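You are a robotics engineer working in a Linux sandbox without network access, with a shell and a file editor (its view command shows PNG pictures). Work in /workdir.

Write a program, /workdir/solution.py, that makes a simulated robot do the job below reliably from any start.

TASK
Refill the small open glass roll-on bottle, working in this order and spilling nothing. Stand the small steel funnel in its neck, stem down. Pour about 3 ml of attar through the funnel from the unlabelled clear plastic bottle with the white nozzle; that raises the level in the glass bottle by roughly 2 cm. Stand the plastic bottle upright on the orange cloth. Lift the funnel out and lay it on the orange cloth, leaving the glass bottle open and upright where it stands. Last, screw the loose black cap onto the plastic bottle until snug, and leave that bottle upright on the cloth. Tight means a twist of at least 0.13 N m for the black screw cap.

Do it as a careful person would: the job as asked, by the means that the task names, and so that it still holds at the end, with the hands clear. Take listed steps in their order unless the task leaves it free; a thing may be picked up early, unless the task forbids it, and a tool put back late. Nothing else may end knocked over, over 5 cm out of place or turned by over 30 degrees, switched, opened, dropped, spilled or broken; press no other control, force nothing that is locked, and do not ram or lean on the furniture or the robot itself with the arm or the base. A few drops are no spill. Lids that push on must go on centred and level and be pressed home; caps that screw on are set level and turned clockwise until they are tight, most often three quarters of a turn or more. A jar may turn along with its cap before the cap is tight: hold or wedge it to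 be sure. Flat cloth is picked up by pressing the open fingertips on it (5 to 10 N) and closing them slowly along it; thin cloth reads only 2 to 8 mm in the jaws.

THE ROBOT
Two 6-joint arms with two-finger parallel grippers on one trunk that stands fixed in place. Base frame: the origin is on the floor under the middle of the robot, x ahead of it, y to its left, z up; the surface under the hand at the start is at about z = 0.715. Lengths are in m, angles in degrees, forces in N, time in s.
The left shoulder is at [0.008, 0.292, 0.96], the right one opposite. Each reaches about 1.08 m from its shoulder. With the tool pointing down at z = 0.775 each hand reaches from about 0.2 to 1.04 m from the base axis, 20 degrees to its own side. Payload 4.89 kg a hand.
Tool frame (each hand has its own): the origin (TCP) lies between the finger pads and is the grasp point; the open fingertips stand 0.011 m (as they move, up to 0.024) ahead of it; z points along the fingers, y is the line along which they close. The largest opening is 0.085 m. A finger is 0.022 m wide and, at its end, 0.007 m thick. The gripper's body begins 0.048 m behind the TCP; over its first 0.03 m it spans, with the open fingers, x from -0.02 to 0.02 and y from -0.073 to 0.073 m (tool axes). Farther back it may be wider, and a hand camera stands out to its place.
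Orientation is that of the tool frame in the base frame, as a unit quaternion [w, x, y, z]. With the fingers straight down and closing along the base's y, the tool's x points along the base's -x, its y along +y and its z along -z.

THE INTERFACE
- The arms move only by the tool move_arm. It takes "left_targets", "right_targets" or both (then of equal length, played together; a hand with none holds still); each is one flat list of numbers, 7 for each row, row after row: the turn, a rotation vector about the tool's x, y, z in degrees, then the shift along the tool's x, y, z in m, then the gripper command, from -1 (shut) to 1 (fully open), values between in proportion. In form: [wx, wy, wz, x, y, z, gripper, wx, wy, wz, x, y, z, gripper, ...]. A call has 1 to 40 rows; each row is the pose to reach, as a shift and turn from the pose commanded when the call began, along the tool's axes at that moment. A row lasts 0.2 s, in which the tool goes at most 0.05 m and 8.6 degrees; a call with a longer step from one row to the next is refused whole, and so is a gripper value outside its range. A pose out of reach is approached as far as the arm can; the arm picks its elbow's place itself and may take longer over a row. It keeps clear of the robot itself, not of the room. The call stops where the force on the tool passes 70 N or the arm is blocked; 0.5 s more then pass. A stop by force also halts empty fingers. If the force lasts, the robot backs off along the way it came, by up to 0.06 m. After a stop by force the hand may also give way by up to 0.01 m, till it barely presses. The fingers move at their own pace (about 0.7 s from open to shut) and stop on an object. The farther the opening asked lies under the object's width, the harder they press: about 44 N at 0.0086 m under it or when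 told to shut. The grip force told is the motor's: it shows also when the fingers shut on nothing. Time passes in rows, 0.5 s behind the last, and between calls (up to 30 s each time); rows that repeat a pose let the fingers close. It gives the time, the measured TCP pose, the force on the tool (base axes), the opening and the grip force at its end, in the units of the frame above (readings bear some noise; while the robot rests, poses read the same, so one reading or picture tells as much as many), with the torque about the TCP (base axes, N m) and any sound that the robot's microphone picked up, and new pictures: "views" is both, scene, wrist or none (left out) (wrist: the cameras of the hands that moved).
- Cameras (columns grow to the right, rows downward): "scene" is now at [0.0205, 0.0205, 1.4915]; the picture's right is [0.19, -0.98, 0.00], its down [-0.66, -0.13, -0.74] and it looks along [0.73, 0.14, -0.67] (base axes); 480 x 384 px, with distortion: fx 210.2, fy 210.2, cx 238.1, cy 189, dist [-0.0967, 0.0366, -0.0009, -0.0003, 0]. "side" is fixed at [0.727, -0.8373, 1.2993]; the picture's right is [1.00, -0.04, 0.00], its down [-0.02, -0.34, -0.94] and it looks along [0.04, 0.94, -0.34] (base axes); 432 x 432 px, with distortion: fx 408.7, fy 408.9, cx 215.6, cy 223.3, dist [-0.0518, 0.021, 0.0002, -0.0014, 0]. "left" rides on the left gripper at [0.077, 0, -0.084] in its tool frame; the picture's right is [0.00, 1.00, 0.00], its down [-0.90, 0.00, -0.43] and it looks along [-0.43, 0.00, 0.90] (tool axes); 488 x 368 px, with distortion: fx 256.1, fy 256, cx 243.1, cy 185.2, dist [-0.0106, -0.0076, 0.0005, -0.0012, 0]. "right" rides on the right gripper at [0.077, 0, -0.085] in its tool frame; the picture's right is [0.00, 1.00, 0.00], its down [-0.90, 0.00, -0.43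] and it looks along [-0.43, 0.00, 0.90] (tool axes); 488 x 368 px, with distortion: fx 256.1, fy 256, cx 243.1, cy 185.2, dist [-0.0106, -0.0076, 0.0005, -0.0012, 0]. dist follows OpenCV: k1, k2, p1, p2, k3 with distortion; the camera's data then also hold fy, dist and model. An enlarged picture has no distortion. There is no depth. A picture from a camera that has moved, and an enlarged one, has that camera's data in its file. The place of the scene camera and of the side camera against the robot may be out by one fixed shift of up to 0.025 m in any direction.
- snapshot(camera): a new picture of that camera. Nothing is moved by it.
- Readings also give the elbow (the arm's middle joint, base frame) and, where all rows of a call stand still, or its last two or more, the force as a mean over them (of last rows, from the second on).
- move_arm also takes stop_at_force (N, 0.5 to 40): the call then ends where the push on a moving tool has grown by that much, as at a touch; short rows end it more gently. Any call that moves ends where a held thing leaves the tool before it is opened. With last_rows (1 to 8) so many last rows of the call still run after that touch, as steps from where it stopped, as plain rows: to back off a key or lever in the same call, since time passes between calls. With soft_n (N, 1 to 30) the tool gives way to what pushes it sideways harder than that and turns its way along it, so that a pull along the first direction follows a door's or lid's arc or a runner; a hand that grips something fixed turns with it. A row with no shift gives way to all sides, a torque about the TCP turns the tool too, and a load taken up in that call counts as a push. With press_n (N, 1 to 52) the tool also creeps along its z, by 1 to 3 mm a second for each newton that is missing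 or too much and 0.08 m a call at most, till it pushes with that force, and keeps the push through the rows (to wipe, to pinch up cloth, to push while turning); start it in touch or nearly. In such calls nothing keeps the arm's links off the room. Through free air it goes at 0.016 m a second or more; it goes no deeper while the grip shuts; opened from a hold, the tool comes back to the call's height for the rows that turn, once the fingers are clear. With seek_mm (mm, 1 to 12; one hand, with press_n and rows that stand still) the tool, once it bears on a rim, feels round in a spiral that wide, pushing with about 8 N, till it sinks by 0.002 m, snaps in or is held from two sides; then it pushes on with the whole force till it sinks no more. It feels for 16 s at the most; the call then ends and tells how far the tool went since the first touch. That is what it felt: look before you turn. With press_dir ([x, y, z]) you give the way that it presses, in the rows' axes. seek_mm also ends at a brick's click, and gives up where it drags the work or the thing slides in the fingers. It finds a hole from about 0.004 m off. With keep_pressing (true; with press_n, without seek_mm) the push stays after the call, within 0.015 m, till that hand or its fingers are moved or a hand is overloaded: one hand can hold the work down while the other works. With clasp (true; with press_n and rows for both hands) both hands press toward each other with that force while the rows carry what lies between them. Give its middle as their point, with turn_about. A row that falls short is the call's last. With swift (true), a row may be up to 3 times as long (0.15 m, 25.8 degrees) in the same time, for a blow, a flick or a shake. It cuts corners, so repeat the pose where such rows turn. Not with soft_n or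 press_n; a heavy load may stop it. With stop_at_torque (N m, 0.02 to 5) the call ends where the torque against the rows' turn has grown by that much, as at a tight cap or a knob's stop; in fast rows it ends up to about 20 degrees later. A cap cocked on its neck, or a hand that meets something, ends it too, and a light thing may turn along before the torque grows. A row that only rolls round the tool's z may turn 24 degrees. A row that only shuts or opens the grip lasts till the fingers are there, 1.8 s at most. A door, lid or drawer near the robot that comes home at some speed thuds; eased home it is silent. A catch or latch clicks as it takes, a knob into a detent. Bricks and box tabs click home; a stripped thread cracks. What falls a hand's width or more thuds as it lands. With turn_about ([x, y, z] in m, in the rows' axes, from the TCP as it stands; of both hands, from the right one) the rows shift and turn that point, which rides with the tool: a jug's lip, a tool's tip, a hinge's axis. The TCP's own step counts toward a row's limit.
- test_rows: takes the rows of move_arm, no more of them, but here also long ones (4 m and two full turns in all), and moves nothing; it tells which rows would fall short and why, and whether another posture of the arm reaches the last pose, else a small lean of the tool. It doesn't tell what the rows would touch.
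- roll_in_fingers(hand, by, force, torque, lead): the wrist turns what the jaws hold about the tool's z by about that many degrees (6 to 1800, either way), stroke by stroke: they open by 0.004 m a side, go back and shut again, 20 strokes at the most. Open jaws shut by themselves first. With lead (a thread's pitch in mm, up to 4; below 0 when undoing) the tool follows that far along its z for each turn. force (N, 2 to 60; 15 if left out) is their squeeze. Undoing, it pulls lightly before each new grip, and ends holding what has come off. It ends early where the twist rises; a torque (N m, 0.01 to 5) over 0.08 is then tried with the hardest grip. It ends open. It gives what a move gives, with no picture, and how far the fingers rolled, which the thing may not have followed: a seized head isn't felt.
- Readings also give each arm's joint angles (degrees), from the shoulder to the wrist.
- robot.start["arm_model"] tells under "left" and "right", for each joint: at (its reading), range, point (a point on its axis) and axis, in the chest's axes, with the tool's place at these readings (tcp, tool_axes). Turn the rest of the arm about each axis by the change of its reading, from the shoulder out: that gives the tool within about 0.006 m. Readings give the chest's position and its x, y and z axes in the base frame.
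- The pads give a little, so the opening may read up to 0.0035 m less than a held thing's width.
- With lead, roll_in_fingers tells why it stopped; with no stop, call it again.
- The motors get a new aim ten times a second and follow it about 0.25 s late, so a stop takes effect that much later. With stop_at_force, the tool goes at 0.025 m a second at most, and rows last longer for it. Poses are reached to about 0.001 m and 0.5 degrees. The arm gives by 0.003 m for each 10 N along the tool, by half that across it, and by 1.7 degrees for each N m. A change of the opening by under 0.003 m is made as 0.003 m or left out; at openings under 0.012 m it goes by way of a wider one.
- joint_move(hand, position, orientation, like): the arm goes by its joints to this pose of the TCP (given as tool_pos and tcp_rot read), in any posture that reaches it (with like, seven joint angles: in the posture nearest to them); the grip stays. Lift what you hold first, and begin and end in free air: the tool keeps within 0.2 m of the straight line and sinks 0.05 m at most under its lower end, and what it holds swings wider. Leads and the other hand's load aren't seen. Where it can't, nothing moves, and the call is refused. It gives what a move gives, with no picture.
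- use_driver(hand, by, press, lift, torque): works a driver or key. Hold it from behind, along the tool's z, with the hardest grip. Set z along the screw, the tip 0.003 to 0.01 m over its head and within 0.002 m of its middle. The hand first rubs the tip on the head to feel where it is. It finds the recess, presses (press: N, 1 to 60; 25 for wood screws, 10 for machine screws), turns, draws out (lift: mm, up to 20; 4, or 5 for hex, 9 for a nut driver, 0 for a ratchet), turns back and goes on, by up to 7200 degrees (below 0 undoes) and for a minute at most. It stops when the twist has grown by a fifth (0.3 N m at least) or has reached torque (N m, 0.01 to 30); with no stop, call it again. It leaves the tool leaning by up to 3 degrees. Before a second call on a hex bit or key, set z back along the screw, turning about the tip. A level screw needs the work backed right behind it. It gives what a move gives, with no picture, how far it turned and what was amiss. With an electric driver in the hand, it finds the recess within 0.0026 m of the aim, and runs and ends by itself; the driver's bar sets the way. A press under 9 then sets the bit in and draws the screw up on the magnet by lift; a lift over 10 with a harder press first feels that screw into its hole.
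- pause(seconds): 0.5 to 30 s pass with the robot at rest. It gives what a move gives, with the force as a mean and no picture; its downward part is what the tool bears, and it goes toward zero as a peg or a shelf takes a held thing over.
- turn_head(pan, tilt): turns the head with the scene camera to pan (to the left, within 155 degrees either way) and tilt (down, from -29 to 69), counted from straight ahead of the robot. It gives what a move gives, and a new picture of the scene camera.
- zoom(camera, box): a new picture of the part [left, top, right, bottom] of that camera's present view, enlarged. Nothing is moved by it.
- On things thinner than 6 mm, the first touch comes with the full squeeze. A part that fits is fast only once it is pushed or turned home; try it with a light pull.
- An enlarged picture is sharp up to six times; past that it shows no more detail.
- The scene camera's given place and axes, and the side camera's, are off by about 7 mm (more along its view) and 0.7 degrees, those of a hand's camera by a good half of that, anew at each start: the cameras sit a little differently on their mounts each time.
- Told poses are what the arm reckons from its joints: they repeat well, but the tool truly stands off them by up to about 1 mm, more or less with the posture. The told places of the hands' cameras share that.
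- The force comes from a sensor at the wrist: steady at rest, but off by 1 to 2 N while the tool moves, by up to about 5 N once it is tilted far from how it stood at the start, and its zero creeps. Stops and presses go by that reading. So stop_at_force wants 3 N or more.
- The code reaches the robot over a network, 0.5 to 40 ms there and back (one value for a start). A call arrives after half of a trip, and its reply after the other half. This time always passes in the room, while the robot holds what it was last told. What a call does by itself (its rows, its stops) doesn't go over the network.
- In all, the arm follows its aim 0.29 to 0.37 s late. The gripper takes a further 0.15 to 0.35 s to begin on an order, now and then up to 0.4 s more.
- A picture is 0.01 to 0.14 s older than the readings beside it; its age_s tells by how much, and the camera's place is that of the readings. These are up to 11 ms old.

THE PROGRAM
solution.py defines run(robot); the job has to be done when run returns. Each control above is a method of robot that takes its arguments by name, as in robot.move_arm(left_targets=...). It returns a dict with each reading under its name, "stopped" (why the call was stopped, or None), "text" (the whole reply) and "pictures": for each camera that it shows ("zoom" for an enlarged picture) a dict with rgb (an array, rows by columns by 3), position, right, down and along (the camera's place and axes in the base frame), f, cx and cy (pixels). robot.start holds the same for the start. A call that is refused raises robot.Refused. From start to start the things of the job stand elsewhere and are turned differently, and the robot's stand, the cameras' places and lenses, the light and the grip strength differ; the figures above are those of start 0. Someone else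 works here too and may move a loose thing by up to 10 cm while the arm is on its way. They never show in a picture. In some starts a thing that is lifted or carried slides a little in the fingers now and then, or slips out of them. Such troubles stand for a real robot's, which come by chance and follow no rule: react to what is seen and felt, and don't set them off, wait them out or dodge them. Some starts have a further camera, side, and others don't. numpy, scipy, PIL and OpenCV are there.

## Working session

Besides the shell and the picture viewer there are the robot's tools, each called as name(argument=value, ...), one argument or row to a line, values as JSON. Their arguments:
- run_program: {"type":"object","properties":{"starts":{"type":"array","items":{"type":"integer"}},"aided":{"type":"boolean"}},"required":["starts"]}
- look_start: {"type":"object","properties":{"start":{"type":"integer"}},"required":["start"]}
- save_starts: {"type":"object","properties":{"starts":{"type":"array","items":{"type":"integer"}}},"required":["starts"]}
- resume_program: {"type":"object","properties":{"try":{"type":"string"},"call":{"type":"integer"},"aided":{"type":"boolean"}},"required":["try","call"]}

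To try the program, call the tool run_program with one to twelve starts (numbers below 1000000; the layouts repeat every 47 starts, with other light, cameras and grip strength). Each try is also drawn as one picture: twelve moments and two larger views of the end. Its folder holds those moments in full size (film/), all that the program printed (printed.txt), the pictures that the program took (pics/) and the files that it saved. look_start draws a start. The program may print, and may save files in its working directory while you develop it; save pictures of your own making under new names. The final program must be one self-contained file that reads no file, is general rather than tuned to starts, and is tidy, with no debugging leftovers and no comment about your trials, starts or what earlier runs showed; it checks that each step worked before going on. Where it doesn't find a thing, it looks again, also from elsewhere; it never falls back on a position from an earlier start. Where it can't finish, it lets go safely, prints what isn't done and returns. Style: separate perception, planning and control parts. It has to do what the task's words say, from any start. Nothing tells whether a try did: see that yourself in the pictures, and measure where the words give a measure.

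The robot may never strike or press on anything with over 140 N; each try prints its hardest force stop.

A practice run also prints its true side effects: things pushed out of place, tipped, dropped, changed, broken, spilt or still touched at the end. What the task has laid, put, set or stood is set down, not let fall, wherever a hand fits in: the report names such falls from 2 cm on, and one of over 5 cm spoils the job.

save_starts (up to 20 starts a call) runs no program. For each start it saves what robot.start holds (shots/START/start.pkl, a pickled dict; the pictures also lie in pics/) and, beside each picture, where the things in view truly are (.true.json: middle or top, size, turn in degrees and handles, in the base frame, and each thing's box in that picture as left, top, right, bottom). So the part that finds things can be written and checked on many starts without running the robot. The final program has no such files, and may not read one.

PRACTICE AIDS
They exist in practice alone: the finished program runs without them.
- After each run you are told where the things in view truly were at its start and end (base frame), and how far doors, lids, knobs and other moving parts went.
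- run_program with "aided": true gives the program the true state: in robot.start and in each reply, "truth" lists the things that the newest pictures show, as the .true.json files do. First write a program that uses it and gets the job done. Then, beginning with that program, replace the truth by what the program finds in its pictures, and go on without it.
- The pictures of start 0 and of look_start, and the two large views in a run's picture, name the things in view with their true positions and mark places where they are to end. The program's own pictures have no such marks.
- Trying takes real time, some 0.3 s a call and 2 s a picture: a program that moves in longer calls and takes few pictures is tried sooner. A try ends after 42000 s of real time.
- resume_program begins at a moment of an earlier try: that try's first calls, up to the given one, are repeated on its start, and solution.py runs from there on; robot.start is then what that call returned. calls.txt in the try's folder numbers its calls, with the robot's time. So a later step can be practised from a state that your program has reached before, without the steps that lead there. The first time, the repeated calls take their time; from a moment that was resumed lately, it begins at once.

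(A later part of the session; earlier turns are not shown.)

```bash
cd /workdir && cat src/f_job.py
```

```text
# ======================================================================================
# The job
# ======================================================================================

RISE, RISE_SLACK = 0.0195, 0.0012
TIGHT, THREAD_PITCH = 0.13, 0.0024
PATIENCE = 8


class Job(Bench):
    """The steps, and the choice of the next one from what is known of the scene."""

    def __init__(self, robot):
        super().__init__(robot)
        self.first_level = self.level = None
        self.poured = self.sticks = self.tight = False

    def next_step(self):
        if not self.surveyed:
            return self.survey
        missing = [shape.name for shape in SHAPES if shape not in self.everything()]
        if missing:
            raise Trouble(f"not found: {', '.join(missing)}")
        if PLASTIC in self.things and self.things[PLASTIC].tilt > 20:
            step, needed = self.right_bottle, None
        elif not self.poured:
            step, needed = (self.pour, PLASTIC) if mounted(self.things, FUNNEL) else (self.seat_funnel, FUNNEL)
        elif self.holder_of(PLASTIC):
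            step, needed = self.stand_bottle, PLASTIC
        elif self.holder_of(FUNNEL) or mounted(self.things, FUNNEL):
            step, needed = self.lay_funnel, FUNNEL
        elif not (self.tight and mounted(self.things, CAP)):
            step, needed = self.screw_cap, CAP
        else:
            return None
        return step if all(hold.grip.shape is needed for hold in self.holds.values()) else self.empty_hands

    def empty_hands(self):
        for hand in list(self.holds):
            self.set_down(hand)

    def right_bottle(self):
        if not self.restand(SHIFTING_GRIP):
            raise Trouble("the plastic bottle lies where it cannot be stood up")

    # The funnel goes in

    def seat_funnel(self):
        hand = self.fetch(FUNNEL_GRIP, lambda planner: planner.grasp(FUNNEL_GRIP, self.limbs(), Planner.seating))
        move = self.planner.seating(self.limb(hand).opened(FUNNEL_GRIP.width + PLAY), self.holds[hand].in_hand)
        if not move:
            raise Trouble("the funnel cannot be brought to the glass bottle")
        glass, watcher = self.things[GLASS], other(hand)
        self.go(hand, move.pose.raised(0.035))
        sight = azimuth_of(glass.p - (move.pose * self.rig.seat(hand)).p)
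        self.post(watcher, glass.at(GLASS.surface[GLASS.surface[:, 2] > 0.035][::3]),
                  [self.limb(hand).at(move.pose), self.posture(hand)], without(self.things, GLASS), (15, 22, 30), sight)
        self.insert(hand)
        self.let_go(hand, move.away.p - move.pose.p)
        self.watch(watcher, GLASS)
        self.watch(watcher, FUNNEL)

    def insert(self, hand):
        """Lower the funnel's stem into the neck; where it meets the rim, lift it and aim again."""
        hover = GLASS.height + 0.004
        for _ in range(5):
            self.line_up(hand, GLASS, hover, 0.0013)
            self.rig.feel(hand, (FUNNEL_SEAT + 0.0015 - hover) * self.things[GLASS].z, 3.0)
            self.sight_pair(hand, GLASS)
            place = self.things[GLASS].local(self.held(hand).p)
            if place[2] < FUNNEL_SEAT + 0.006 and norm(flat(place)) < 0.004:
                return
            self.rig.glide(hand, self.rig.pose(hand).raised(hover + 0.003 - place[2]), 0.004)
        raise Trouble("the funnel's stem does not go into the neck")

    # Pouring

    def pour(self):
        hand = self.fetch(POURING_GRIP, lambda planner: planner.grasp(
            POURING_GRIP, self.limbs(), lambda after, limb, in_hand: best(after.pours(limb, in_hand))))
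        watcher, pour = other(hand), best(self.planner.pours(self.limb(hand), self.holds[hand].in_hand))
        if not pour:
            self.set_down(hand)
            raise Trouble("the plastic bottle cannot be tipped over the funnel")
        self.go(hand, pour.postures[0].pose)
        tipped = pour.postures[3].pose * self.holds[hand].in_hand
        self.post(watcher, self.things[GLASS].at(GLASS.surface[GLASS.surface[:, 2] < 0.04][::3]),
                  pour.postures[3:] + pour.postures[:3], {**without(self.things, GLASS), PLASTIC: tipped}, (22, 30, 15))
        try:
            self.tip(hand, pour, 60)
            self.sight_pair(hand, FUNNEL)
            self.tip(hand, pour, 72)
            self.watch(watcher, GLASS)
            self.read_level(watcher)
            self.dose(hand, pour)
        finally:
            self.tip(hand, pour, 0)

    def tip(self, hand, pour, tilt):
        now, mouth = self.held(hand).tilt, self.things[FUNNEL].along(FUNNEL.height)
        self.rig.follow(hand, [pouring_pose(self.holds[hand].in_hand, mouth, pour.azimuth, pour.way, between)
                               for between in np.linspace(now, tilt, 2 + int(abs(tilt - now) / 4))[1:]])

    def read_level(self, hand):
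        """Wait until the attar in the glass bottle lies still, and note its level.

        The level is looked for just over the last one and, failing that, anywhere.
        """
        glass, last = self.things[GLASS], -1.0
        for near in [True] * 3 * (self.level is not None) + [False] * 3:
            self.rig.wait(2)
            view = self.rig.views(hand, glass.along(0.025) + CORNERS * (0.012, 0.012, 0.028))[0]
            low, high = (self.level - 0.002, min(self.level + 0.018, 0.046)) if near else (0.006, 0.046)
            level, clearness = attar_level(view, glass, low, high)
            if clearness > 0.45 or (clearness > (0.22 if near else 0.33) and abs(level - last) < 0.0005):
                self.level = level
                if not near:
                    self.first_level = min(level, self.first_level or level)
                return
            last = level
        raise Trouble("the level in the glass bottle cannot be read")

    def dose(self, hand, pour):
        """Pour in small portions, tipping farther while little comes, until the level has risen enough."""
        tilt, flow, lag = 78, 0.0, 1.0
        while (wanted := self.first_level + RISE - self.level) > RISE_SLACK:
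            if tilt > 135:
                raise Trouble("no more attar comes out")
            if flow * (0.5 + lag) > wanted + RISE_SLACK:
                tilt -= 3
            seconds = float(np.clip(0.85 * wanted / max(flow, 0.0013) - lag, 0.5, 4.0 if flow > 0.0005 else 1.5))
            before = self.level
            self.tip(hand, pour, tilt)
            self.rig.wait(seconds)
            self.tip(hand, pour, max(tilt - 18, 72))
            self.read_level(other(hand))
            self.inspect(hand)
            flow = (self.level - before) / (seconds + lag)
            tilt += 6 if abs(flow) < 0.0002 else 3 if flow < 0.0006 else 0
        self.poured = True

    # The bottle and the funnel go back on the cloth

    def stand_bottle(self):
        limbs = self.limbs()
        self.set_down(self.holder_of(PLASTIC), [
            lambda after: after.supposing(without(after.things, FUNNEL)).cap_access(limbs),
            lambda after: best(grasp for _, grasp in after.grasps(UNSEATING_GRIP, limbs))])

    def lay_funnel(self):
        hand = self.holder_of(FUNNEL) or self.unseat_funnel()
        self.set_down(hand, [lambda after: after.cap_access(self.limbs())])

    def unseat_funnel(self):
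        """Take the funnel out of the neck. Once it has stuck there, the other hand holds the glass bottle down."""
        move, holder = (self.sticks and self.planner.firm_unseating(self.limbs())) or (None, None)
        move = move or self.reach(FUNNEL, lambda planner: planner.unseating(self.limbs()))
        hand = move.limb.hand
        if holder:
            self.park(hand, move.limb.flipped)
            self.grasp(GLASS_GRIP, holder)
        else:
            self.park(other(hand))
        self.grasp(UNSEATING_GRIP, move)
        self.draw_out(hand, watchful=not holder)
        self.pick_up(hand, UNSEATING_GRIP)
        self.inspect(hand)
        if holder:
            self.let_go(other(hand), holder.away.p - holder.pose.p)
        return hand

    def draw_out(self, hand, watchful):
        """Lift the grasped funnel in short stages; if the glass bottle stirs, set both back."""
        if watchful:
            self.watch(hand, GLASS)
        glass, funnel, seat = self.things[GLASS], self.things[FUNNEL], self.rig.pose(hand)
        for height in np.linspace(0, LIFT, 6)[1:]:
            self.rig.glide(hand, seat.shifted(height * glass.z), 0.003)
            self.note(FUNNEL, funnel.shifted(height * glass.z))
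            if watchful and stirred(GLASS, glass, self.rig.views(hand, surroundings(GLASS, glass)), self.things):
                self.sticks = True
                self.note(FUNNEL, funnel)
                self.rig.feel(hand, -height * glass.z, 3.0)
                raise Trouble("the glass bottle comes along with the funnel")

    # The cap goes on

    def screw_cap(self):
        self.tight = False
        hand, capping = self.regain_cap() if self.cap_is_on() else self.put_cap_on()
        self.tighten(hand, 15 * (len(capping.swing) - 1))
        self.let_go(hand, 0.04 * UP)
        self.park(hand)
        self.let_go(other(hand), capping.holder.away.p - capping.holder.pose.p)

    def cap_is_on(self):
        things = self.everything()
        return mounted(things, CAP) and things[PLASTIC].local(things[CAP].p)[2] < CAP_SEAT + 0.0055

    def plan_capping(self, limb, in_hand):
        planner = self.planner.supposing(without(self.things, CAP))
        capping = planner.capping(limb.opened(CAP_GRIP.width + PLAY), in_hand, planner.holders(self.limb(other(limb.hand))))
        if not capping:
            raise Trouble("the hands have no room to screw the cap on")
        return capping

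    def put_cap_on(self):
        """Fetch the cap, hold the bottle with the other hand, and feel the cap onto the neck."""
        hand = self.fetch(CAP_GRIP, lambda planner: planner.cap_grasp(self.limbs()))
        capping = self.plan_capping(self.limb(hand), self.holds[hand].in_hand)
        self.go(hand, capping.swing[0].raised(0.033))
        self.grasp(STEADYING_GRIP, capping.holder)
        for _ in range(3):
            self.line_up(hand, PLASTIC, PLASTIC.height + 0.005, 0.003)
            self.rig.feel(hand, -0.028 * self.things[PLASTIC].z, 4.0)
            self.check_hold(hand)
            if not self.cap_is_on():
                self.press_cap(hand, [STILL] * 3, press_n=10, seek_mm=5)
            if self.cap_is_on():
                return hand, capping
            self.rig.glide(hand, self.rig.pose(hand).raised(0.016), 0.004)
        raise Trouble("the cap does not go onto the neck")

    def regain_cap(self):
        """Hold the bottle, and grasp the cap that already sits on its neck."""
        move = self.planner.cap_grasp(self.limbs())
        if not move:
            raise Trouble("the cap on the bottle cannot be reached")
        hand, capping = move.limb.hand, self.plan_capping(move.limb, move.pose.inv() * self.things[CAP])
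        self.park(hand, move.limb.flipped)
        self.grasp(STEADYING_GRIP, capping.holder)
        self.grasp(CAP_GRIP, move._replace(pose=capping.swing[0], away=capping.swing[0].raised(0.05)))
        self.pick_up(hand, CAP_GRIP)
        return hand, capping

    def screwed(self, hand, degrees, pitch=THREAD_PITCH):
        """The tool's step as the held cap turns clockwise along its thread."""
        in_hand = self.holds[hand].in_hand
        return in_hand * Pose(-pitch * degrees / 360 * UP, turn(UP, -degrees)) * in_hand.inv()

    def press_cap(self, hand, steps, **options):
        self.rig.play(hand, steps, press_dir=(-self.holds[hand].in_hand.z).tolist(), **options)

    def twist(self, hand, readings=1):
        """The twist on the cap as both wrists feel it, along with what their sensors add in this posture."""
        bottle, total = self.things[PLASTIC], 0.0
        for k in range(readings):
            if k:
                self.rig.wait(0.5)
            total += 0.75 * self.rig.twist(hand, bottle) - 0.25 * self.rig.twist(other(hand), bottle)
        return total / readings

    def tighten(self, hand, span):
        """Start the thread under a light press, then turn the cap stroke by stroke until it is tight.

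        What counts is the twist that goes away as the fingers open at the end of a stroke.
        """
        first, idle, proof = self.rig.pose(hand), {}, 0.0
        steps = [self.screwed(hand, angle, 0.0) for angle in range(5, span + 1, 5)]
        self.press_cap(hand, steps + steps[-1:], press_n=6, stop_at_torque=0.3)
        for turned in range(span, 1000, span):
            loaded, angle = self.twist(hand, 3), round(first.angle_to(self.rig.pose(hand)))
            self.rig.grip(hand, CAP_GRIP.width + PLAY)
            idle[angle] = self.twist(hand, 3)
            twist = loaded - idle[angle]
            proof += np.interp(twist, (1.1 * TIGHT, 1.6 * TIGHT), (0.0, 1.0))
            if proof >= 1:
                self.tight = True
                return
            start = first.raised(-THREAD_PITCH * min(turned / 360, 1.0))
            self.rig.follow(hand, [start * self.screwed(hand, back, 0.0) for back in np.linspace(angle, 0, 16)[1:]])
            self.rig.glide(hand, start)
            idle[0] = self.twist(hand)
            self.rig.grip(hand, CAP_GRIP.squeeze)
            self.check_hold(hand)
            self.stroke(hand, span, twist, idle)
        raise Trouble("the cap does not get tight")

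    def stroke(self, hand, span, twist, idle):
        """Turn the cap, ever more gently as the twist rises over the open hand's readings (angle to reading)."""
        angle, firmness = 0, 0.0
        while angle < span and firmness < 1:
            step = min(6 if twist < 0.07 else 2 if twist < 0.15 else 1, span - angle)
            self.rig.play(hand, [self.screwed(hand, step)] * 3)
            angle += step
            twist = self.twist(hand) - np.interp(angle, *zip(*sorted(idle.items())))
            firmness += np.interp(twist, (0.15, 0.21, 0.29, 0.38), (0.0, 0.05, 0.2, 1.0))

    # Running the steps

    def clear_hands(self):
        """Let go of all but what is being carried, and park the hands, the upper one first."""
        for hand in sorted(HANDS, key=lambda hand: -self.rig.pose(hand).p[2]):
            hold = self.holds.get(hand)
            if hold and not self.gripping(hand, hold.grip):
                del self.holds[hand]
            if hand not in self.holds or (hold.grip.shape is CAP and self.cap_is_on()):
                self.release(hand)
            self.park(hand)

    def work(self):
        """Do what is left to do, and then look whether all is as it should be."""
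        if self.surveyed:
            self.clear_hands()
            self.look_round()
        while step := self.next_step():
            step()
        self.look_round()
        self.clear_hands()
        if self.next_step():
            raise Trouble("the things are not as they should be")

    def give_up(self):
        """Set down what is held, where there is room or else straight below, and tell what is not done."""
        def lower():
            for hand in list(self.holds):
                self.rig.feel(hand, (TABLE - self.rig.pose(hand).p[2]) * UP, 3.0)
                self.let_go(hand, 0.05 * UP)

        for action in (self.clear_hands, self.empty_hands, lower, self.clear_hands) if self.planner else ():
            try:
                action()
            except Trouble as trouble:
                print(f"Trouble: {trouble}.")
        things = self.things if self.planner else {}
        done = {"pouring the attar through the funnel": self.poured,
                "standing the plastic bottle on the cloth": PLASTIC in things and things[PLASTIC].tilt < 20,
                "leaving the glass bottle upright": GLASS in things,
                "laying the funnel on the cloth": self.poured and FUNNEL in things and not mounted(things, FUNNEL),
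                "screwing the cap on": self.tight and mounted(things, CAP)}
        print("Not done, or not seen to be done:", "; ".join(step for step in done if not done[step]) or "the last check")

    def run(self):
        for self.attempt in range(PATIENCE):
            try:
                return self.work()
            except Trouble as trouble:
                print(f"Trouble: {trouble}.")
        self.give_up()


def run(robot):
    Job(robot).run()
```

```bash
cd /workdir && cat src/e_bench.py src/d_control.py
```

```text
# ======================================================================================
# Skills: looking, travelling, taking and putting
# ======================================================================================

Hold = namedtuple("Hold", "grip in_hand")
# Standpoints of the left camera for a look over the cloth: the eye and its aim from the cloth's middle, and the roll.
STANDPOINTS = (((-0.17, 0.19, 0.26), (0, 0.09, 0), 0), ((-0.27, 0.02, 0.24), (0, -0.1, 0), 0),
               ((-0.18, 0.1, 0.3), (0, 0, 0), -80))
CORNERS = np.array(list(itertools.product((-1, 1), repeat=3)))
LIFT = 0.025


def surroundings(shape, pose, margin=0.008):
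    return (pose.at(shape.surface[::4])[:, None] + margin * CORNERS).reshape(-1, 3)


class Bench:
    """Keeps track of the things on the cloth and in the hands, and moves the hands among them."""

    def __init__(self, robot):
        self.rig, self.planner, self.holds = Rig(robot), None, {}
        self.attempt, self.surveyed = 0, False

    @property
    def things(self):
        return self.planner.things

    def note(self, shape, pose):
        self.planner = self.planner.supposing({**self.things, shape: pose})

    def holder_of(self, shape):
        return next((hand for hand, hold in self.holds.items() if hold.grip.shape is shape), None)

    def held(self, hand):
        return self.rig.pose(hand) * self.holds[hand].in_hand

    def everything(self):
        return {**self.things, **{hold.grip.shape: self.held(hand) for hand, hold in self.holds.items()}}

    def limb(self, hand):
        rig, hold = self.rig, self.holds.get(hand)
        loads = {hold.grip.shape: hold.in_hand} if hold else {}
        return Limb(hand, rig.arms[hand], rig.seat(hand), rig.joints(hand)[4] < 0, round(rig.opening(hand), 3), loads)

    def limbs(self):
        return [self.limb(hand).opened(FULL_OPENING) for hand in HANDS]

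    def posture(self, hand):
        return Posture(self.limb(hand), self.rig.joints(hand))

    # Travelling

    def travel(self, hand, goal, high, toward=None):
        """Follow a clear route, if there is one; a high one keeps over whatever may stand on the cloth."""
        for floor in (PLASTIC.height, 0.0) if high else (0.0,):
            route = self.planner.route(self.posture(hand), goal, [self.posture(other(hand))], floor)
            if route and toward:
                self.rig.follow(hand, route[0])
                self.descend(hand, route[1], toward)
            elif route:
                self.rig.follow(hand, route[0] + route[1])
            if route:
                return True
        return False

    def descend(self, hand, poses, shape):
        """Come down toward a thing in short stretches, making sure before each that the way is as planned."""
        self.check_scene(hand)
        for k in range(0, len(poses), 2):
            if k:
                self.watch(hand, shape)
            self.rig.follow(hand, poses[k:k + 2])

    def go(self, hand, goal, toward=None):
        """Take a hand to the goal, if need be by way of its parking place. Loads are carried low."""
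        if not self.travel(hand, goal, hand not in self.holds, toward):
            self.park(hand)
            if not self.travel(hand, goal, hand not in self.holds, toward):
                raise Trouble(f"the {hand} hand has no clear route")

    def park(self, hand, flipped=None):
        now = self.limb(hand).flipped
        goal = park_pose(hand, now)
        if norm(goal.p - self.rig.pose(hand).p) > 0.02 and not self.travel(hand, goal, True):
            raise Trouble(f"the {hand} hand has no clear way out")
        if flipped not in (None, now):
            self.rig.flip(hand, park_pose(hand, flipped), flipped)

    def bring(self, limb, goal, toward=None):
        """Take a hand to the goal with its wrist on the planned side."""
        if limb.flipped != self.limb(limb.hand).flipped:
            self.park(limb.hand, limb.flipped)
        self.go(limb.hand, goal, toward)

    # Looking

    def find_cloth(self):
        for head in (None, (0, 35), (35, 35), (-35, 35)):
            if head:
                self.rig.call("turn_head", pan=head[0], tilt=head[1])
            guess = spot_cloth(self.rig.overview())
            if guess is not None:
                return guess
        raise Trouble("the orange cloth was not found")

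    def scan(self, hand):
        """Pictures of all the cloth from several standpoints of one hand, which differ from attempt to attempt."""
        middle, mirror = self.planner.middle, np.array([1, side_of(hand), 1])
        self.park(other(hand))
        self.park(hand, False)
        self.rig.grip(hand, FULL_OPENING)
        space = middle + (CORNERS + UP) * (*self.planner.half, 0.04)
        aside = turn(UP, (0, 10, -10)[self.attempt % 3])
        standpoints = []
        for eye, aim, roll in STANDPOINTS:
            pose = looking(self.limb(hand), middle + mirror * (aside @ eye), middle + mirror * aim, side_of(hand) * roll)
            if self.travel(hand, pose, True):
                standpoints.append(self.rig.views(hand, space, 2.0))
        if len(standpoints) < 2:
            raise Trouble(f"the {hand} hand cannot look over the cloth")
        return standpoints

    def survey(self):
        """Find the cloth, the cameras' true seats and all the things."""
        self.planner = Planner(self.find_cloth(), (0.16, 0.23), {}, NO_POINTS)
        standpoints = [views for hand in HANDS for views in self.scan(hand)]
        fixes, top = calibrate(standpoints, self.planner.middle)
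        self.rig.fixes.update(fixes)
        low, high = top.min(0), top.max(0)
        self.planner = Planner((low + high) / 2, (high - low)[:2] / 2, {}, NO_POINTS)
        self.take_stock(sum(standpoints, []))
        self.surveyed = True

    def look_round(self):
        """Find all the things anew; a second hand looks too if one is missed."""
        views = []
        for hand in sorted(set(HANDS) - set(self.holds), key=lambda hand: (self.limb(hand).flipped, hand)):
            views += sum(self.scan(hand), [])
            if not self.take_stock(views):
                return

    def take_stock(self, views):
        """Update the scene from pictures of all the cloth. Gives the things that were not found."""
        planner = self.planner
        carried = {hold.grip.shape: self.held(hand) for hand, hold in self.holds.items()}
        things, litter = find_all(views, planner.middle, planner.half, planner.things, carried)
        self.planner = Planner(planner.middle, planner.half, things, litter)
        return [shape for shape in SHAPES if shape not in things and shape not in carried]

    def sighted(self, shape, views):
        """Where the pictures show a resting thing, which must be about where it was unless something hides it."""
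        expected = self.things[shape]
        if not in_sight(shape, expected, views, self.everything()):
            return expected
        pose, score = refit_resting(shape, expected, views, self.everything())
        if not credible(shape, pose, score, expected):
            raise Trouble(f"the {shape.name} is not where it was")
        return pose

    def watch(self, hand, shape):
        """Look closely at a resting thing."""
        self.note(shape, self.sighted(shape, self.rig.views(hand, surroundings(shape, self.things[shape], 0.012))))

    def check_scene(self, hand):
        """Look over all resting things for any that has been moved."""
        views = self.rig.views(hand, np.vstack([surroundings(*thing) for thing in self.things.items()]), 2.0)
        for shape, expected in self.things.items():
            pose = self.sighted(shape, views)
            if norm(pose.p - expected.p) > 0.004:
                self.note(shape, pose)

    def gripping(self, hand, grip):
        return abs(self.rig.opening(hand) - grip.width) < 0.004

    def check_hold(self, hand):
        grip = self.holds[hand].grip
        if not self.gripping(hand, grip):
            raise Trouble(f"the {grip.shape.name} is not in the fingers")

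    def sight_held(self, hand, views):
        """See how the held thing sits in the fingers now."""
        self.check_hold(hand)
        grip, tool = self.holds[hand].grip, self.rig.pose(hand)
        if not in_sight(grip.shape, self.held(hand), views, self.everything()):
            return
        pose, score = fit_held(grip.shape, self.held(hand), tool, views, self.everything())
        if not credible(grip.shape, pose, score, self.held(hand)):
            raise Trouble(f"the {grip.shape.name} is not seen in the fingers")
        self.holds[hand] = Hold(grip, tool.inv() * pose)

    def inspect(self, hand):
        self.sight_held(hand, self.rig.views(hand, surroundings(self.holds[hand].grip.shape, self.held(hand))))

    def post(self, hand, points, rivals, hiders, elevations, apart_from=None):
        """Send a free hand to where its camera sees the points."""
        limb, elevations = self.limb(hand).opened(FULL_OPENING), list(np.roll(elevations, self.attempt))
        for flipped in (limb.flipped, not limb.flipped):
            lookout = self.planner.lookout(limb._replace(flipped=flipped), points, rivals, hiders, elevations, apart_from)
            if lookout and lookout.merit > -30:
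                self.rig.grip(hand, FULL_OPENING)
                return self.bring(lookout.limb, lookout.pose)
        raise Trouble(f"the {hand} hand finds no place to watch from")

    def sight_pair(self, hand, base):
        """See with both cameras how the held thing lies against a resting one."""
        shape = self.holds[hand].grip.shape
        points = np.vstack([surroundings(shape, self.held(hand), 0.005), surroundings(base, self.things[base], 0.005)])
        views = [view for eye in HANDS for view in self.rig.views(eye, points)]
        self.note(base, self.sighted(base, views))
        top = self.things[base].along(base.height)
        for view in views:
            view.camera = view.camera.shifted(-displacement(view, base, self.things[base], top, self.everything()))
        self.sight_held(hand, views)
        return views

    def aligned(self, hand, target):
        """The tool's pose that has the held thing at the target, turned no more than need be."""
        held = self.held(hand)
        return self.rig.pose(hand).turned(swing(held.z, target.z), held.p).shifted(target.p - held.p)

    def line_up(self, hand, base, height, tolerance):
        """Bring the held thing onto the axis of a resting one, at a height over its foot."""
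        grip = self.holds[hand].grip
        for _ in range(6):
            views = self.sight_pair(hand, base)
            held, target = self.held(hand), self.things[base] * Pose(height * UP)
            held = held.shifted(foot_error(views, grip.shape, held, self.everything()))
            self.holds[hand] = Hold(grip, self.rig.pose(hand).inv() * held)
            self.rig.glide(hand, self.aligned(hand, target), 0.005)
            error = target.local(held.p)
            if norm(flat(error)) < tolerance and abs(error[2]) < 0.004 and angle_between(held.z, target.z) < 3:
                return
        raise Trouble(f"the {grip.shape.name} could not be lined up")

    # Taking and putting

    def grasp(self, grip, move):
        """Come up to a thing, keeping it in sight, and close the fingers on it."""
        hand, shape, planned = move.limb.hand, grip.shape, self.things[grip.shape]
        height = planned.local(move.pose.along(grip.depth))[2]
        self.rig.grip(hand, move.limb.opening)
        self.bring(move.limb, move.away, shape)
        for left in (0.5, 0.0, 0.0):
            self.watch(hand, shape)
            seen = self.things[shape]
            goal = move.pose.turned(swing(planned.z, seen.z), planned.along(height))
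            goal = goal.shifted(seen.along(height) - planned.along(height) + left * (move.away.p - move.pose.p))
            self.rig.glide(hand, goal)
        self.rig.grip(hand, grip.squeeze)
        if not self.gripping(hand, grip):
            raise Trouble(f"the fingers missed the {shape.name}")

    def pick_up(self, hand, grip):
        """Count a grasped thing as held."""
        self.holds[hand] = Hold(grip, self.rig.pose(hand).inv() * self.things[grip.shape])
        self.planner = self.planner.supposing(without(self.things, grip.shape))

    def take(self, grip, move):
        """Grasp a thing and lift it. Gives the hand."""
        hand = move.limb.hand
        self.park(other(hand))
        self.grasp(grip, move)
        self.pick_up(hand, grip)
        way = self.held(hand).z if self.held(hand).tilt < 8 else UP
        self.rig.glide(hand, self.rig.pose(hand).shifted(LIFT * way), 0.005)
        self.inspect(hand)
        return hand

    def release(self, hand):
        hold = self.holds.get(hand)
        self.rig.grip(hand, min(round(self.rig.opening(hand), 3) + PLAY, FULL_OPENING))
        if hold:
            self.note(hold.grip.shape, self.held(hand))
            del self.holds[hand]

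    def let_go(self, hand, away):
        """Open the fingers and draw them back by the given shift."""
        self.release(hand)
        self.rig.glide(hand, self.rig.pose(hand).shifted(away))

    def put(self, hand, move):
        """Set the held thing down on the cloth by feel, and see that it stays."""
        shape, target = self.holds[hand].grip.shape, move.pose * self.holds[hand].in_hand
        self.park(other(hand))
        self.go(hand, move.pose.raised(LIFT))
        self.inspect(hand)
        self.rig.glide(hand, self.aligned(hand, target.raised(0.006)), 0.005)
        touched = self.rig.feel(hand, -0.017 * UP, 3.0)
        self.check_hold(hand)
        if not touched and shape is not FUNNEL:
            raise Trouble(f"the {shape.name} did not touch down")
        self.let_go(hand, move.away.p - move.pose.p)
        pose = self.things[shape]
        resting = leaning(azimuth_of(pose.z), shape.rests[0] if shape is FUNNEL else 0)
        self.note(shape, shape.rested(resting, flat(pose.along(shape.height / 2)) + self.planner.middle[2] * UP))
        self.watch(hand, shape)

    def set_down(self, hand, plans=()):
        """Put the held thing where it leaves the best chances to the plans that follow."""
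        grip, in_hand = self.holds[hand]
        limb = self.limb(hand).opened(grip.width + PLAY)
        moves = self.planner.layings(limb, in_hand, 12) if grip.shape is FUNNEL else self.planner.standings(limb, in_hand)
        move = self.planner.placing(moves, grip.shape, in_hand, plans)
        if not move:
            raise Trouble(f"there is no place for the {grip.shape.name}")
        self.put(hand, move)

    def restand(self, grip, plans=()):
        """Stand a thing where the plans become possible, if there is such a place. Gives whether there was."""
        move = self.planner.grasp(grip, self.limbs(), lambda after, limb, in_hand: after.placing(
            after.standings(limb, in_hand), grip.shape, in_hand, plans))
        if not move or move.merit < HOPELESS / 2:
            return False
        self.set_down(self.take(grip, move), plans)
        return True

    def reach(self, shape, plan):
        """The planned grasp of a thing; if there is none, what is in the way is moved first."""
        move = plan(self.planner)
        if not move and any(self.restand(shifting, [plan]) for shifting in (SHIFTING_GRIP, CAP_SHIFTING_GRIP)):
            move = plan(self.planner)
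        if not move:
            raise Trouble(f"the {shape.name} cannot be reached")
        return move

    def fetch(self, grip, plan):
        """Have a thing in a hand, taken as the plan says. Gives the hand."""
        return self.holder_of(grip.shape) or self.take(grip, self.reach(grip.shape, plan))


# ======================================================================================
# Control
# ======================================================================================

def reconciled(aim, reached):
    """The aim, drawn toward the pose that was reached: a little within the arm's scatter, fully beyond it."""
    error = reached.inv() * aim
    shift, angle = (v * min(0.8, scatter / (norm(v) + 1e-9)) for v, scatter in ((error.p, 0.0006), (error.rotvec(), 0.005)))
    return reached * Pose(shift, spin(angle))


class Rig:
    """The robot's calls in terms of poses, and its latest readings."""

    def __init__(self, robot):
        self.robot, self.reading, self.lenses = robot, dict(robot.start), robot.start["pictures"]
        self.arms = {hand: Arm(robot.start, hand) for hand in HANDS}
        self.seats = {hand: self.pose(hand).inv() * told_camera(self.lenses[hand]) for hand in HANDS}
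        self.fixes = {camera: STILL for camera in self.lenses}
        self.asked = {hand: FULL_OPENING for hand in HANDS}
        self.aims = {hand: self.pose(hand) for hand in HANDS}

    def call(self, control, **arguments):
        try:
            reply = getattr(self.robot, control)(**arguments)
        except self.robot.Refused as refusal:
            raise Trouble(f"{control} was refused: {refusal}") from refusal
        self.reading.update(reply)
        return reply

    def pose(self, hand):
        w, *xyz = self.reading[hand + "_tcp_rot"]
        return Pose(self.reading[hand + "_tool_pos"], Rotation.from_quat([*xyz, w]).as_matrix())

    def joints(self, hand):
        return np.delete(self.reading[hand + "_joint angles"], 2)

    def opening(self, hand):
        return self.reading[hand + "_opening"]

    def force(self, hand):
        return np.array(self.reading[hand + "_wrist_force"])

    def twist(self, hand, axis):
        """The torque on a hand about the z axis of a pose."""
        return (self.reading[hand + "_moment"] + cross(self.pose(hand).p - axis.p, self.force(hand))) @ axis.z

    def seat(self, hand):
        return self.seats[hand] * self.fixes[hand]

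    def wait(self, seconds):
        self.call("pause", seconds=seconds)

    def play(self, hand, steps, **options):
        """Play poses that are counted from the tool's present aim. Gives the reason if the call was stopped."""
        grip = 2 * self.asked[hand] / FULL_OPENING - 1
        rows = [float(v) for step in steps for v in (*np.degrees(step.rotvec()), *step.p, grip)]
        stopped = self.call("move_arm", **{hand + "_targets": rows}, **options)["stopped"]
        self.aims[hand] = self.pose(hand) if stopped else reconciled(self.aims[hand] * steps[-1], self.pose(hand))
        return stopped

    def grip(self, hand, opening):
        if opening != self.asked[hand]:
            self.asked[hand] = opening
            self.play(hand, [STILL] * 4)

    def follow(self, hand, poses):
        """Move through the poses in free air, and make sure that the hand got there."""
        while poses:
            here = self.aims[hand]
            part = list(itertools.takewhile(lambda pose: here.angle_to(pose) < 150, poses[:39]))
            poses = poses[len(part):]
            stopped = self.play(hand, [here.inv() * pose for pose in part + part[-1:]])
            if stopped:
                raise Trouble(f"the {hand} hand was stopped: {stopped}")
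            if norm(self.pose(hand).p - part[-1].p) > 0.01 or self.pose(hand).angle_to(part[-1]) > 3:
                raise Trouble(f"the {hand} hand fell short of its aim")

    def glide(self, hand, goal, step=0.012):
        self.follow(hand, self.aims[hand].line_to(goal, step, 4.0))

    def feel(self, hand, shift, force):
        """Move slowly until something is touched. Gives whether it was."""
        steps = STILL.line_to(Pose(shift @ self.pose(hand).R), max(0.0008, norm(shift) / 39))
        return bool(self.play(hand, steps, stop_at_force=force))

    def flip(self, hand, pose, flipped):
        """Go by the joints to a pose, with the wrist on the given side."""
        *xyz, w = Rotation.from_matrix(pose.R).as_quat().tolist()
        like = np.insert(self.arms[hand].solve(pose, flipped), 2, 0.0).tolist()
        for _ in range(3):
            with contextlib.suppress(Trouble):
                self.call("joint_move", hand=hand, position=pose.p.tolist(), orientation=[w, *xyz], like=like)
                break
        self.aims[hand] = reconciled(pose, self.pose(hand))
        if (self.joints(hand)[4] < 0) != flipped:
            raise Trouble(f"the {hand} wrist did not turn over")

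    def enlarged(self, camera, corner, size):
        box = [int(round(v)) for v in (*corner, *(corner + size))]
        picture = self.call("zoom", camera=camera, box=box)["pictures"]["zoom"]
        hands = [(self.pose(hand), round(self.opening(hand), 3)) for hand in HANDS]
        return View(picture, camera, self.fixes[camera], hands)

    def overview(self):
        return self.enlarged("scene", np.zeros(2), np.array(self.lenses["scene"]["rgb"].shape[1::-1]))

    def views(self, hand, points, least_zoom=1.0):
        """Pictures from a hand's camera, enlarged as far as they can be while they cover the points."""
        lens = self.lenses[hand]
        size = np.array(lens["rgb"].shape[1::-1])
        local = (self.pose(hand) * self.seat(hand)).local(points)
        pixels = np.clip(lens["f"] * local[:, :2] / np.maximum(local[:, 2:], 0.02) + (lens["cx"], lens["cy"]), 0, size)
        low, span = pixels.min(0), np.ptp(pixels, axis=0)
        tile = size * np.clip((span / size).max(), 1 / 6, 1 / least_zoom)
        counts = np.maximum(np.ceil(span / tile - 0.2), 1).astype(int)
        middles = [low + span * (np.array(index) + 0.5) / counts for index in np.ndindex(*counts)]
        return [self.enlarged(hand, np.clip(middle - tile / 2, 0, size - tile), tile) for middle in middles]
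```

```bash
cd /workdir && cat src/b2_shapes.py
```

```text
# ======================================================================================
# Perception: finding round things by their outlines
# ======================================================================================

class Shape:
    """A solid of revolution: its profile and the circles that show on it, as (radius, height) in mm."""

    def __init__(self, name, profile, circles, redness, sure, wobble, rests):
        """Redness weighs edges in the red layer, and a score of sure tells the thing.

        It stands upright within wobble degrees, and can also rest at the other tilts given.
        """
        self.name, self.redness, self.sure, self.wobble, self.rests = name, redness, sure, wobble, rests
        profile, circles = np.array(profile) / 1000, np.array(circles) / 1000
        self.radius, self.height = profile.max(0)
        walls = []
        for low, high in zip(profile, profile[1:]):
            count = round(norm(high - low) / 0.002)
            slope = (high[0] - low[0]) / max(high[1] - low[1], 1e-4)
            walls += [(*(low + (high - low) * (k + 0.5) / count), slope) for k in range(count)]
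        self.walls = np.array(walls)
        self.rings = np.array([(r, h, angle) for r, h in circles
                               for angle in np.linspace(0, 2 * math.pi, 8 + int(r / 0.0006), endpoint=False)])
        self.discs = np.vstack([profile, self.walls[:, :2]])
        around = np.linspace(0, 2 * math.pi, 16, endpoint=False)
        self.surface = np.array([(r * math.cos(a), r * math.sin(a), h)
                                 for r, h in np.vstack([profile, self.walls[1::3, :2]]) for a in around])

    def outline(self, pose, eye):
        """Points on the edges that are seen from the eye, and the edges' directions there."""
        eye = pose.local(eye)
        r, h, slope = self.walls.T
        cosine = (r + slope * (eye[2] - h)) / (math.hypot(eye[0], eye[1]) + 1e-9)
        r, h, slope, cosine = (np.tile(v[np.abs(cosine) < 0.97], 2) for v in (r, h, slope, cosine))
        angle = math.atan2(eye[1], eye[0]) + np.repeat([1, -1], len(r) // 2) * np.arccos(cosine)
        ring_r, ring_h, ring_angle = self.rings.T
        points = np.vstack([np.column_stack([r * np.cos(angle), r * np.sin(angle), h]),
                            np.column_stack([ring_r * np.cos(ring_angle), ring_r * np.sin(ring_angle), ring_h])])
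        ways = np.vstack([np.column_stack([slope * np.cos(angle), slope * np.sin(angle), np.ones_like(h)]),
                          np.column_stack([-np.sin(ring_angle), np.cos(ring_angle), 0 * ring_h])])
        seen = ~self.hides(points, eye, -0.0004)
        return pose.at(points[seen]), ways[seen] @ pose.R.T

    def hides(self, points, eye, margin):
        """Which points lie behind the thing; all is given in its own axes."""
        part = (self.discs[:, 1] - points[:, 2:]) / (eye[2] - points[:, 2:] + 1e-9)
        cut = points[:, None, :2] + part[..., None] * (eye[:2] - points[:, None, :2])
        return ((part > 1e-4) & (part < 1) & (np.linalg.norm(cut, axis=2) < self.discs[:, 0] + margin)).any(1)

    def distance(self, points):
        """How far points in its own axes are from the thing; next to nothing inside it."""
        beside = np.maximum(np.hypot(points[:, :1], points[:, 1:2]) - self.discs[:, 0], 0)
        return np.hypot(beside, points[:, 2:] - self.discs[:, 1]).min(1)

    def rested(self, R, place):
        """The pose, turned by R, with its middle over the place and its lowest point on it."""
        lowest = (self.surface @ R[2]).min()
        return Pose(place - flat(R[:, 2]) * self.height / 2 - lowest * UP, R)


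GLASS = Shape("glass bottle", [(9, 0), (9, 51), (6.9, 55.3), (6.9, 66)],
              [(8.6, 0), (6.5, 66), (4.9, 66)], 0.1, 0.19, 0.1, ())
FUNNEL = Shape("funnel", [(3.5, 0), (3.5, 15.7), (19.2, 36), (20, 40)],
               [(3.5, 0), (19.9, 40)], 0.5, 0.27, 1.5, (68, 180))
PLASTIC = Shape("plastic bottle", [(22.4, 0), (22.4, 68), (20.5, 71.5), (11.5, 75), (11.5, 78), (11, 79), (11, 89),
                                   (10, 90), (10, 93.4), (3.6, 93.4), (2.5, 102.5)],
                [(22.3, 0), (11.3, 77.3), (9.9, 93.4), (2.5, 102.5)], 0.2, 0.18, 0.2, (90,))
CAP = Shape("cap", [(12.85, 0), (12.85, 25.7)], [(12.6, 0), (12.4, 25.7)], 1.0, 0.36, 0.2, (90,))
SHAPES = (CAP, PLASTIC, GLASS, FUNNEL)
GLASS_BORE = 0.0072
FUNNEL_SEAT = 0.049
CAP_SEAT = 0.084
# What can sit on what, and how high over its foot.
MOUNTS = {FUNNEL: (GLASS, FUNNEL_SEAT), CAP: (PLASTIC, CAP_SEAT)}


@functools.lru_cache(80)
def edge_field(view, redness, grain):
    """How clearly, and which way, edges run at each pixel (as doubled angles), with a layer of ones.

    Blue less a share of red is nearly even over the cloth's pattern, so clear things show in it.
    """
    layers = view.rgb @ np.array([[-0.2, 1], [0, 0], [1, 0]], np.float32)
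    gx, gy = gradients(layers, max(0.8, 0.6 * grain))
    power = gx ** 2 + gy ** 2
    weights = (np.array([1, redness]) / (6 * np.median(power[::5, ::5], (0, 1)) + 1e-3)).astype(np.float32)
    field = np.dstack([(gx ** 2 - gy ** 2) @ weights, 2 * gx * gy @ weights]) / (power @ weights + 1)[..., None]
    return np.dstack([blur(field, grain), np.ones(power.shape[:2], np.float32)])


def out_of_sight(points, eye, hands, things):
    """Which points the hands (pose and opening) or the things (shape to pose) hide from the eye."""
    hidden = np.zeros(len(points), bool)
    for pose, opening in hands:
        start, end = pose.local(points)[:, None], pose.local(eye)
        low, high = hand_boxes(opening)[:, :-1] if norm(end) < 0.125 else hand_boxes(opening)
        a, b = (low - start) / (end - start + 1e-9), (high - start) / (end - start + 1e-9)
        hidden |= (np.maximum(np.minimum(a, b).max(2), 0) < np.minimum(np.maximum(a, b).min(2), 1)).any(1)
    for shape, pose in things.items():
        hidden |= shape.hides(pose.local(points), pose.local(eye), 0.001)
    return hidden


def without(things, *shapes):
    return {shape: pose for shape, pose in things.items() if shape not in shapes}


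def moved(pose, pivot, step):
    """The pose after a step: a shift, then a small turn about the pivot."""
    return pose.turned(spin(step[3:]), pivot).shifted(step[:3])


class Outline:
    """A thing's outline in some views, ready to be tried at many poses near the given one.

    Each point counts for the length of edge that it has to itself in the picture.
    """

    def __init__(self, shape, pose, views, tolerance, things):
        self.pivot = pose.along(shape.height / 2)
        self.parts, self.whole, self.shown = [], 1e-9, 1e-9
        for view in views:
            size = view.pixel_size(self.pivot)
            if not view.shows(self.pivot, -0.07 / size):
                continue
            points, ways = shape.outline(pose, view.camera.p)
            pixels = view.project(points)
            along = view.project(points + 0.001 * ways) - pixels
            lengths = 1 / np.maximum(1 - cdist(pixels, pixels) * size / 0.0035, 0).sum(1)
            seen = ~out_of_sight(points, view.camera.p, view.hands, without(things, shape))
            self.whole = max(self.whole, lengths.sum())
            points, along, lengths = points[seen], along[seen], lengths[seen]
            if len(points) < 4:
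                continue
            self.shown += lengths @ view.shows(points)
            doubled = 2 * np.arctan2(along[:, 1], along[:, 0])
            lens = view.K @ view.camera.R.T
            motions = np.vstack([np.broadcast_to(np.eye(3)[:, None], (3, *points.shape)),
                                 np.cross(np.eye(3)[:, None], points - self.pivot)]) @ lens.T
            grain = 2 ** (round(2 * math.log2(max(tolerance / size, 0.7))) / 2)
            normals = -lengths[:, None] * np.column_stack([np.cos(doubled), np.sin(doubled), 0 * doubled])
            arrays = (points - view.camera.p) @ lens.T, motions.reshape(6, -1), normals.ravel(), lengths
            self.parts.append((edge_field(view, shape.redness, grain), *(v.astype(np.float32) for v in arrays)))

    def scores(self, steps):
        """For each step, how well the pictures' edges bear the outline out: 0 by chance, 1 at best."""
        total, seen = np.zeros((2, len(steps)))
        for field, points, motions, normals, lengths in self.parts:
            v = points + (steps.astype(np.float32) @ motions).reshape(len(steps), -1, 3)
            found = sample(field, v[..., :2] / np.maximum(v[..., 2:], 1e-3))
            total += found.reshape(len(steps), -1) @ normals
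            seen += found[..., 2] @ lengths
        return total / (seen + 0.3 * self.whole)


def freedoms(shape, pose, shifts, turns, about):
    """Steps of one standard deviation: shifts in m, and turns in degrees about a point."""
    arm = pose.along(shape.height / 2) - about
    return np.array([np.append(v, np.zeros(3)) for v in shifts]
                    + [np.append(cross(w, arm), w) for w in np.radians(turns)])


def fit(shape, pose, views, free, things):
    """The pose, within the freedoms, that the pictures bear out best, and its score."""
    random = np.random.default_rng(0)
    pivot, sizes = pose.along(shape.height / 2), np.array([1, 1, 1] + [shape.height / 3] * 3)
    mean, spread = np.zeros(len(free)), np.eye(len(free))
    tolerance, shown = 0.003, []
    for count in [1000] * 2 + [300] * 8:
        reach = np.sqrt(np.diag(free.T @ spread @ free)) * sizes
        tolerance = max(0.0003, min(0.8 * tolerance, 0.4 * np.sort(reach)[-2]))
        outline = Outline(shape, moved(pose, pivot, mean @ free), views, tolerance, things)
        shown.append(outline.shown)
        tries = random.multivariate_normal(np.zeros(len(free)), spread, count)
        tries[0] = 0
        merit = outline.scores(tries @ free) - 0.003 * ((mean + tries) ** 2).sum(1)
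        best = tries[np.argsort(-merit)[:24]]
        weights = 0.88 ** np.arange(24)
        spread = 0.15 * spread + 1.2 * np.cov(best.T, aweights=weights)
        mean = mean + weights @ best / weights.sum()
    pose = moved(pose, pivot, mean @ free)
    return pose, support(shape, pose, views, things) * min(1.0, shown[-1] / shown[0])


def support(shape, pose, views, things):
    return Outline(shape, pose, views, 0.0006, things).scores(np.zeros((1, 6)))[0]


def in_sight(shape, pose, views, things):
    """Whether enough of a thing at this pose would show to fit it."""
    outline = Outline(shape, pose, views, 0.0006, things)
    return outline.shown > 0.45 * max(outline.whole, 1.0)


def likelier(near, far):
    """Of a fit near the expected pose and a wider one, the first unless the second is clearly better."""
    return far if far[1] > 1.1 * near[1] + 0.01 else near


def credible(shape, pose, score, expected):
    """Whether a fit shows the thing; less proof will do where it is just as expected."""
    middle = shape.height / 2
    return score > shape.sure * np.interp(norm(pose.along(middle) - expected.along(middle)), (0.0015, 0.004), (0.6, 0.85))


def leaning(azimuth, tilt):
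    return turn(UP, azimuth) @ turn((0, 1, 0), tilt)


def fit_resting(shape, pose, views, things, shift, lean=0.0):
    """Fit a thing that rests on something, and may be off by about that shift and lean."""
    turns = [max(shape.wobble, lean) * v for v in across(pose.z)]
    if 45 < pose.tilt < 135:
        turns = [(0, 0, 3000 * shift), unit(cross(pose.z, UP))]
    free = freedoms(shape, pose, np.diag([shift, shift, 0.0007]), turns, pose.along(shape.height / 2))
    return fit(shape, pose, views, free, things)


def refit_resting(shape, pose, views, things):
    doubts = (0.0012, 0.0), (0.0012, 2.0), (0.005, 0.0)
    return functools.reduce(likelier, (fit_resting(shape, pose, views, things, *doubt) for doubt in doubts))


def stirred(shape, pose, views, things):
    """Whether a standing thing has been lifted, tipped or shifted from its pose."""
    turns, ends = 3.0 * np.array(across(pose.z)), [(0, 0, 0), (0, 0, shape.height)]
    free = freedoms(shape, pose, np.diag([0.0015, 0.0015, 0.003]), turns, pose.along(shape.height / 2))
    seen, score = likelier(fit_resting(shape, pose, views, things, 0.0008), fit(shape, pose, views, free, things))
    return score < 0.6 * shape.sure or np.linalg.norm(seen.at(ends) - pose.at(ends), axis=1).max() > 0.003


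def fit_held(shape, pose, tool, views, things):
    """Fit a thing in the fingers, where it may have slid, or swung between the pads."""
    x, y, z = tool.R.T

    def within(slide, pivot):
        turns = [pivot * y, (0.5 + shape.wobble) * cross(y, pose.z)]
        free = freedoms(shape, pose, [slide * x, 0.0008 * y, slide * z], turns, tool.p)
        seen, score = fit(shape, pose, views, free, things)
        return seen, score / (1 + (norm(seen.at(pose.local(tool.p)) - tool.p) / 0.015) ** 4)

    return functools.reduce(likelier, (within(0.0012, 0.8), within(0.003, 3.0), within(0.006, 8.0)))


def find(shape, places, views, things, tilts):
    """The best pose of a thing that rests near one of the places with one of the tilts, and its score."""
    cell = plane_grid(np.array([0.001, 0.001, 0.0]), (0.024, 0.024), 0.002).reshape(-1, 3)
    turns = [leaning(azimuth, tilt) for tilt in tilts for azimuth in (range(0, 360, 15) if 0 < tilt < 180 else [0])]
    peaks = []
    for place, R in itertools.product(places, turns):
        pose = shape.rested(R, place)
        scores = Outline(shape, pose, views, 0.001, things).scores(np.hstack([cell, 0 * cell]))
        peaks.append((scores.max(), pose.shifted(cell[scores.argmax()])))
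    peaks.sort(key=lambda peak: -peak[0])
    return max((fit_resting(shape, pose, views, things, 0.002) for _, pose in peaks[:3]),
               key=lambda found: found[1], default=(None, 0.0))


def displacement(view, shape, pose, point, things):
    """How far across the line of sight a point of a thing shows from where it is taken to be."""
    ray = unit(point - view.camera.p)
    aside = unit(cross(ray, pose.z))
    free = freedoms(shape, pose, [0.0013 * aside, 0.0008 * cross(ray, aside)], [max(0.5, 0.6 * shape.wobble) * ray], point)
    seen, score = fit(shape, pose, [view], free, things)
    return (seen.at(pose.local(point)) - point) * (score > 0.6 * shape.sure)


def foot_error(views, shape, pose, things):
    """The level shift that has a thing's foot just where each view shows it to the left or right."""
    sides = np.array([unit(cross(pose.p - view.camera.p, UP)) for view in views])
    seen = [side @ displacement(view, shape, pose, pose.p, things) for side, view in zip(sides, views)]
    return np.linalg.solve(sides.T @ sides + 0.05 * np.eye(3), sides.T @ seen)


def pale_spots(views, middle, half):
    """Places just over the cloth that nearly all views show paler than cloth: something lies there."""
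    grid = plane_grid(middle + 0.006 * UP, half, 0.004)
    votes, seen = np.zeros((2, *grid.shape[:2]))
    for view in views:
        if view.orange.any():
            pale = blur(view.rgb[..., 2] - 0.2 * view.rgb[..., 0], 1.5) / np.median(view.rgb[view.orange, 0])
            votes += sample((pale > np.median(pale[view.orange]) + 0.15).astype(np.float32), view.project(grid))
            seen += view.shows(grid)
    return grid[votes > 0.85 * np.maximum(seen, 2)]


def mounted(things, shape):
    base, seat = MOUNTS[shape]
    return shape in things and base in things and norm(things[shape].p - things[base].along(seat)) < 0.015


def find_all(views, middle, half, known, carried):
    """The things that rest on the cloth or on each other, and points on whatever else lies there."""
    found = dict(carried)
    cells = plane_grid(middle + (0.01, 0.01, 0), half, 0.046).reshape(-1, 3)

    def settle(shape, pose, score):
        if score >= shape.sure:
            found[shape] = pose

    def wanted():
        return [shape for shape in SHAPES if shape not in found]

    for shape in wanted():
        if shape in known:
            settle(shape, *refit_resting(shape, known[shape], views, found))
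    for shape in wanted():
        settle(shape, *find(shape, cells, views, found, (0,)))
    for shape in wanted():
        base, seat = MOUNTS.get(shape, (None, 0.0))
        if base in found:
            settle(shape, *fit_resting(shape, found[base] * Pose(seat * UP), views, found, 0.002))
    for shape in wanted():
        settle(shape, *find(shape, cells, views, found, shape.rests))
    things = {shape: refit_resting(shape, pose, views, found)[0] for shape, pose in without(found, *carried).items()}
    litter = pale_spots(views, middle, np.array(half) - 0.015)
    for shape, pose in things.items():
        litter = litter[cdist(litter[:, :2], pose.at(shape.surface)[:, :2]).min(1) > 0.012]
    return things, np.vstack([litter, litter + 0.008 * UP])


def attar_level(view, glass, low, high):
    """The height of the attar's still surface between two bounds, and how clearly its edge shows."""
    levels, around = np.arange(low, high, 0.0002), np.linspace(0, 2 * math.pi, 48, endpoint=False)
    ring = np.column_stack([np.cos(around), np.sin(around), 0 * around])
    points = (glass.p + levels[:, None] * glass.z)[:, None] + GLASS_BORE * ring
    pixels = view.project(points)
    along = view.project(points + 0.001 * np.cross(UP, ring)) - pixels
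    lengths, doubled = np.linalg.norm(along, axis=2), 2 * np.arctan2(along[..., 1], along[..., 0])
    found = sample(edge_field(view, 0.2, round(0.0002 / view.pixel_size(glass.p), 1)), pixels)
    scores = -(lengths * (found[..., 0] * np.cos(doubled) + found[..., 1] * np.sin(doubled))).sum(1) / lengths.sum(1)
    top = np.flatnonzero(scores >= min(0.8 * scores.max(), scores.max()))[-1]
    best = np.argmax(np.where(np.abs(levels - levels[top]) < 0.001, scores, -1))
    return levels[best], scores[best]
```

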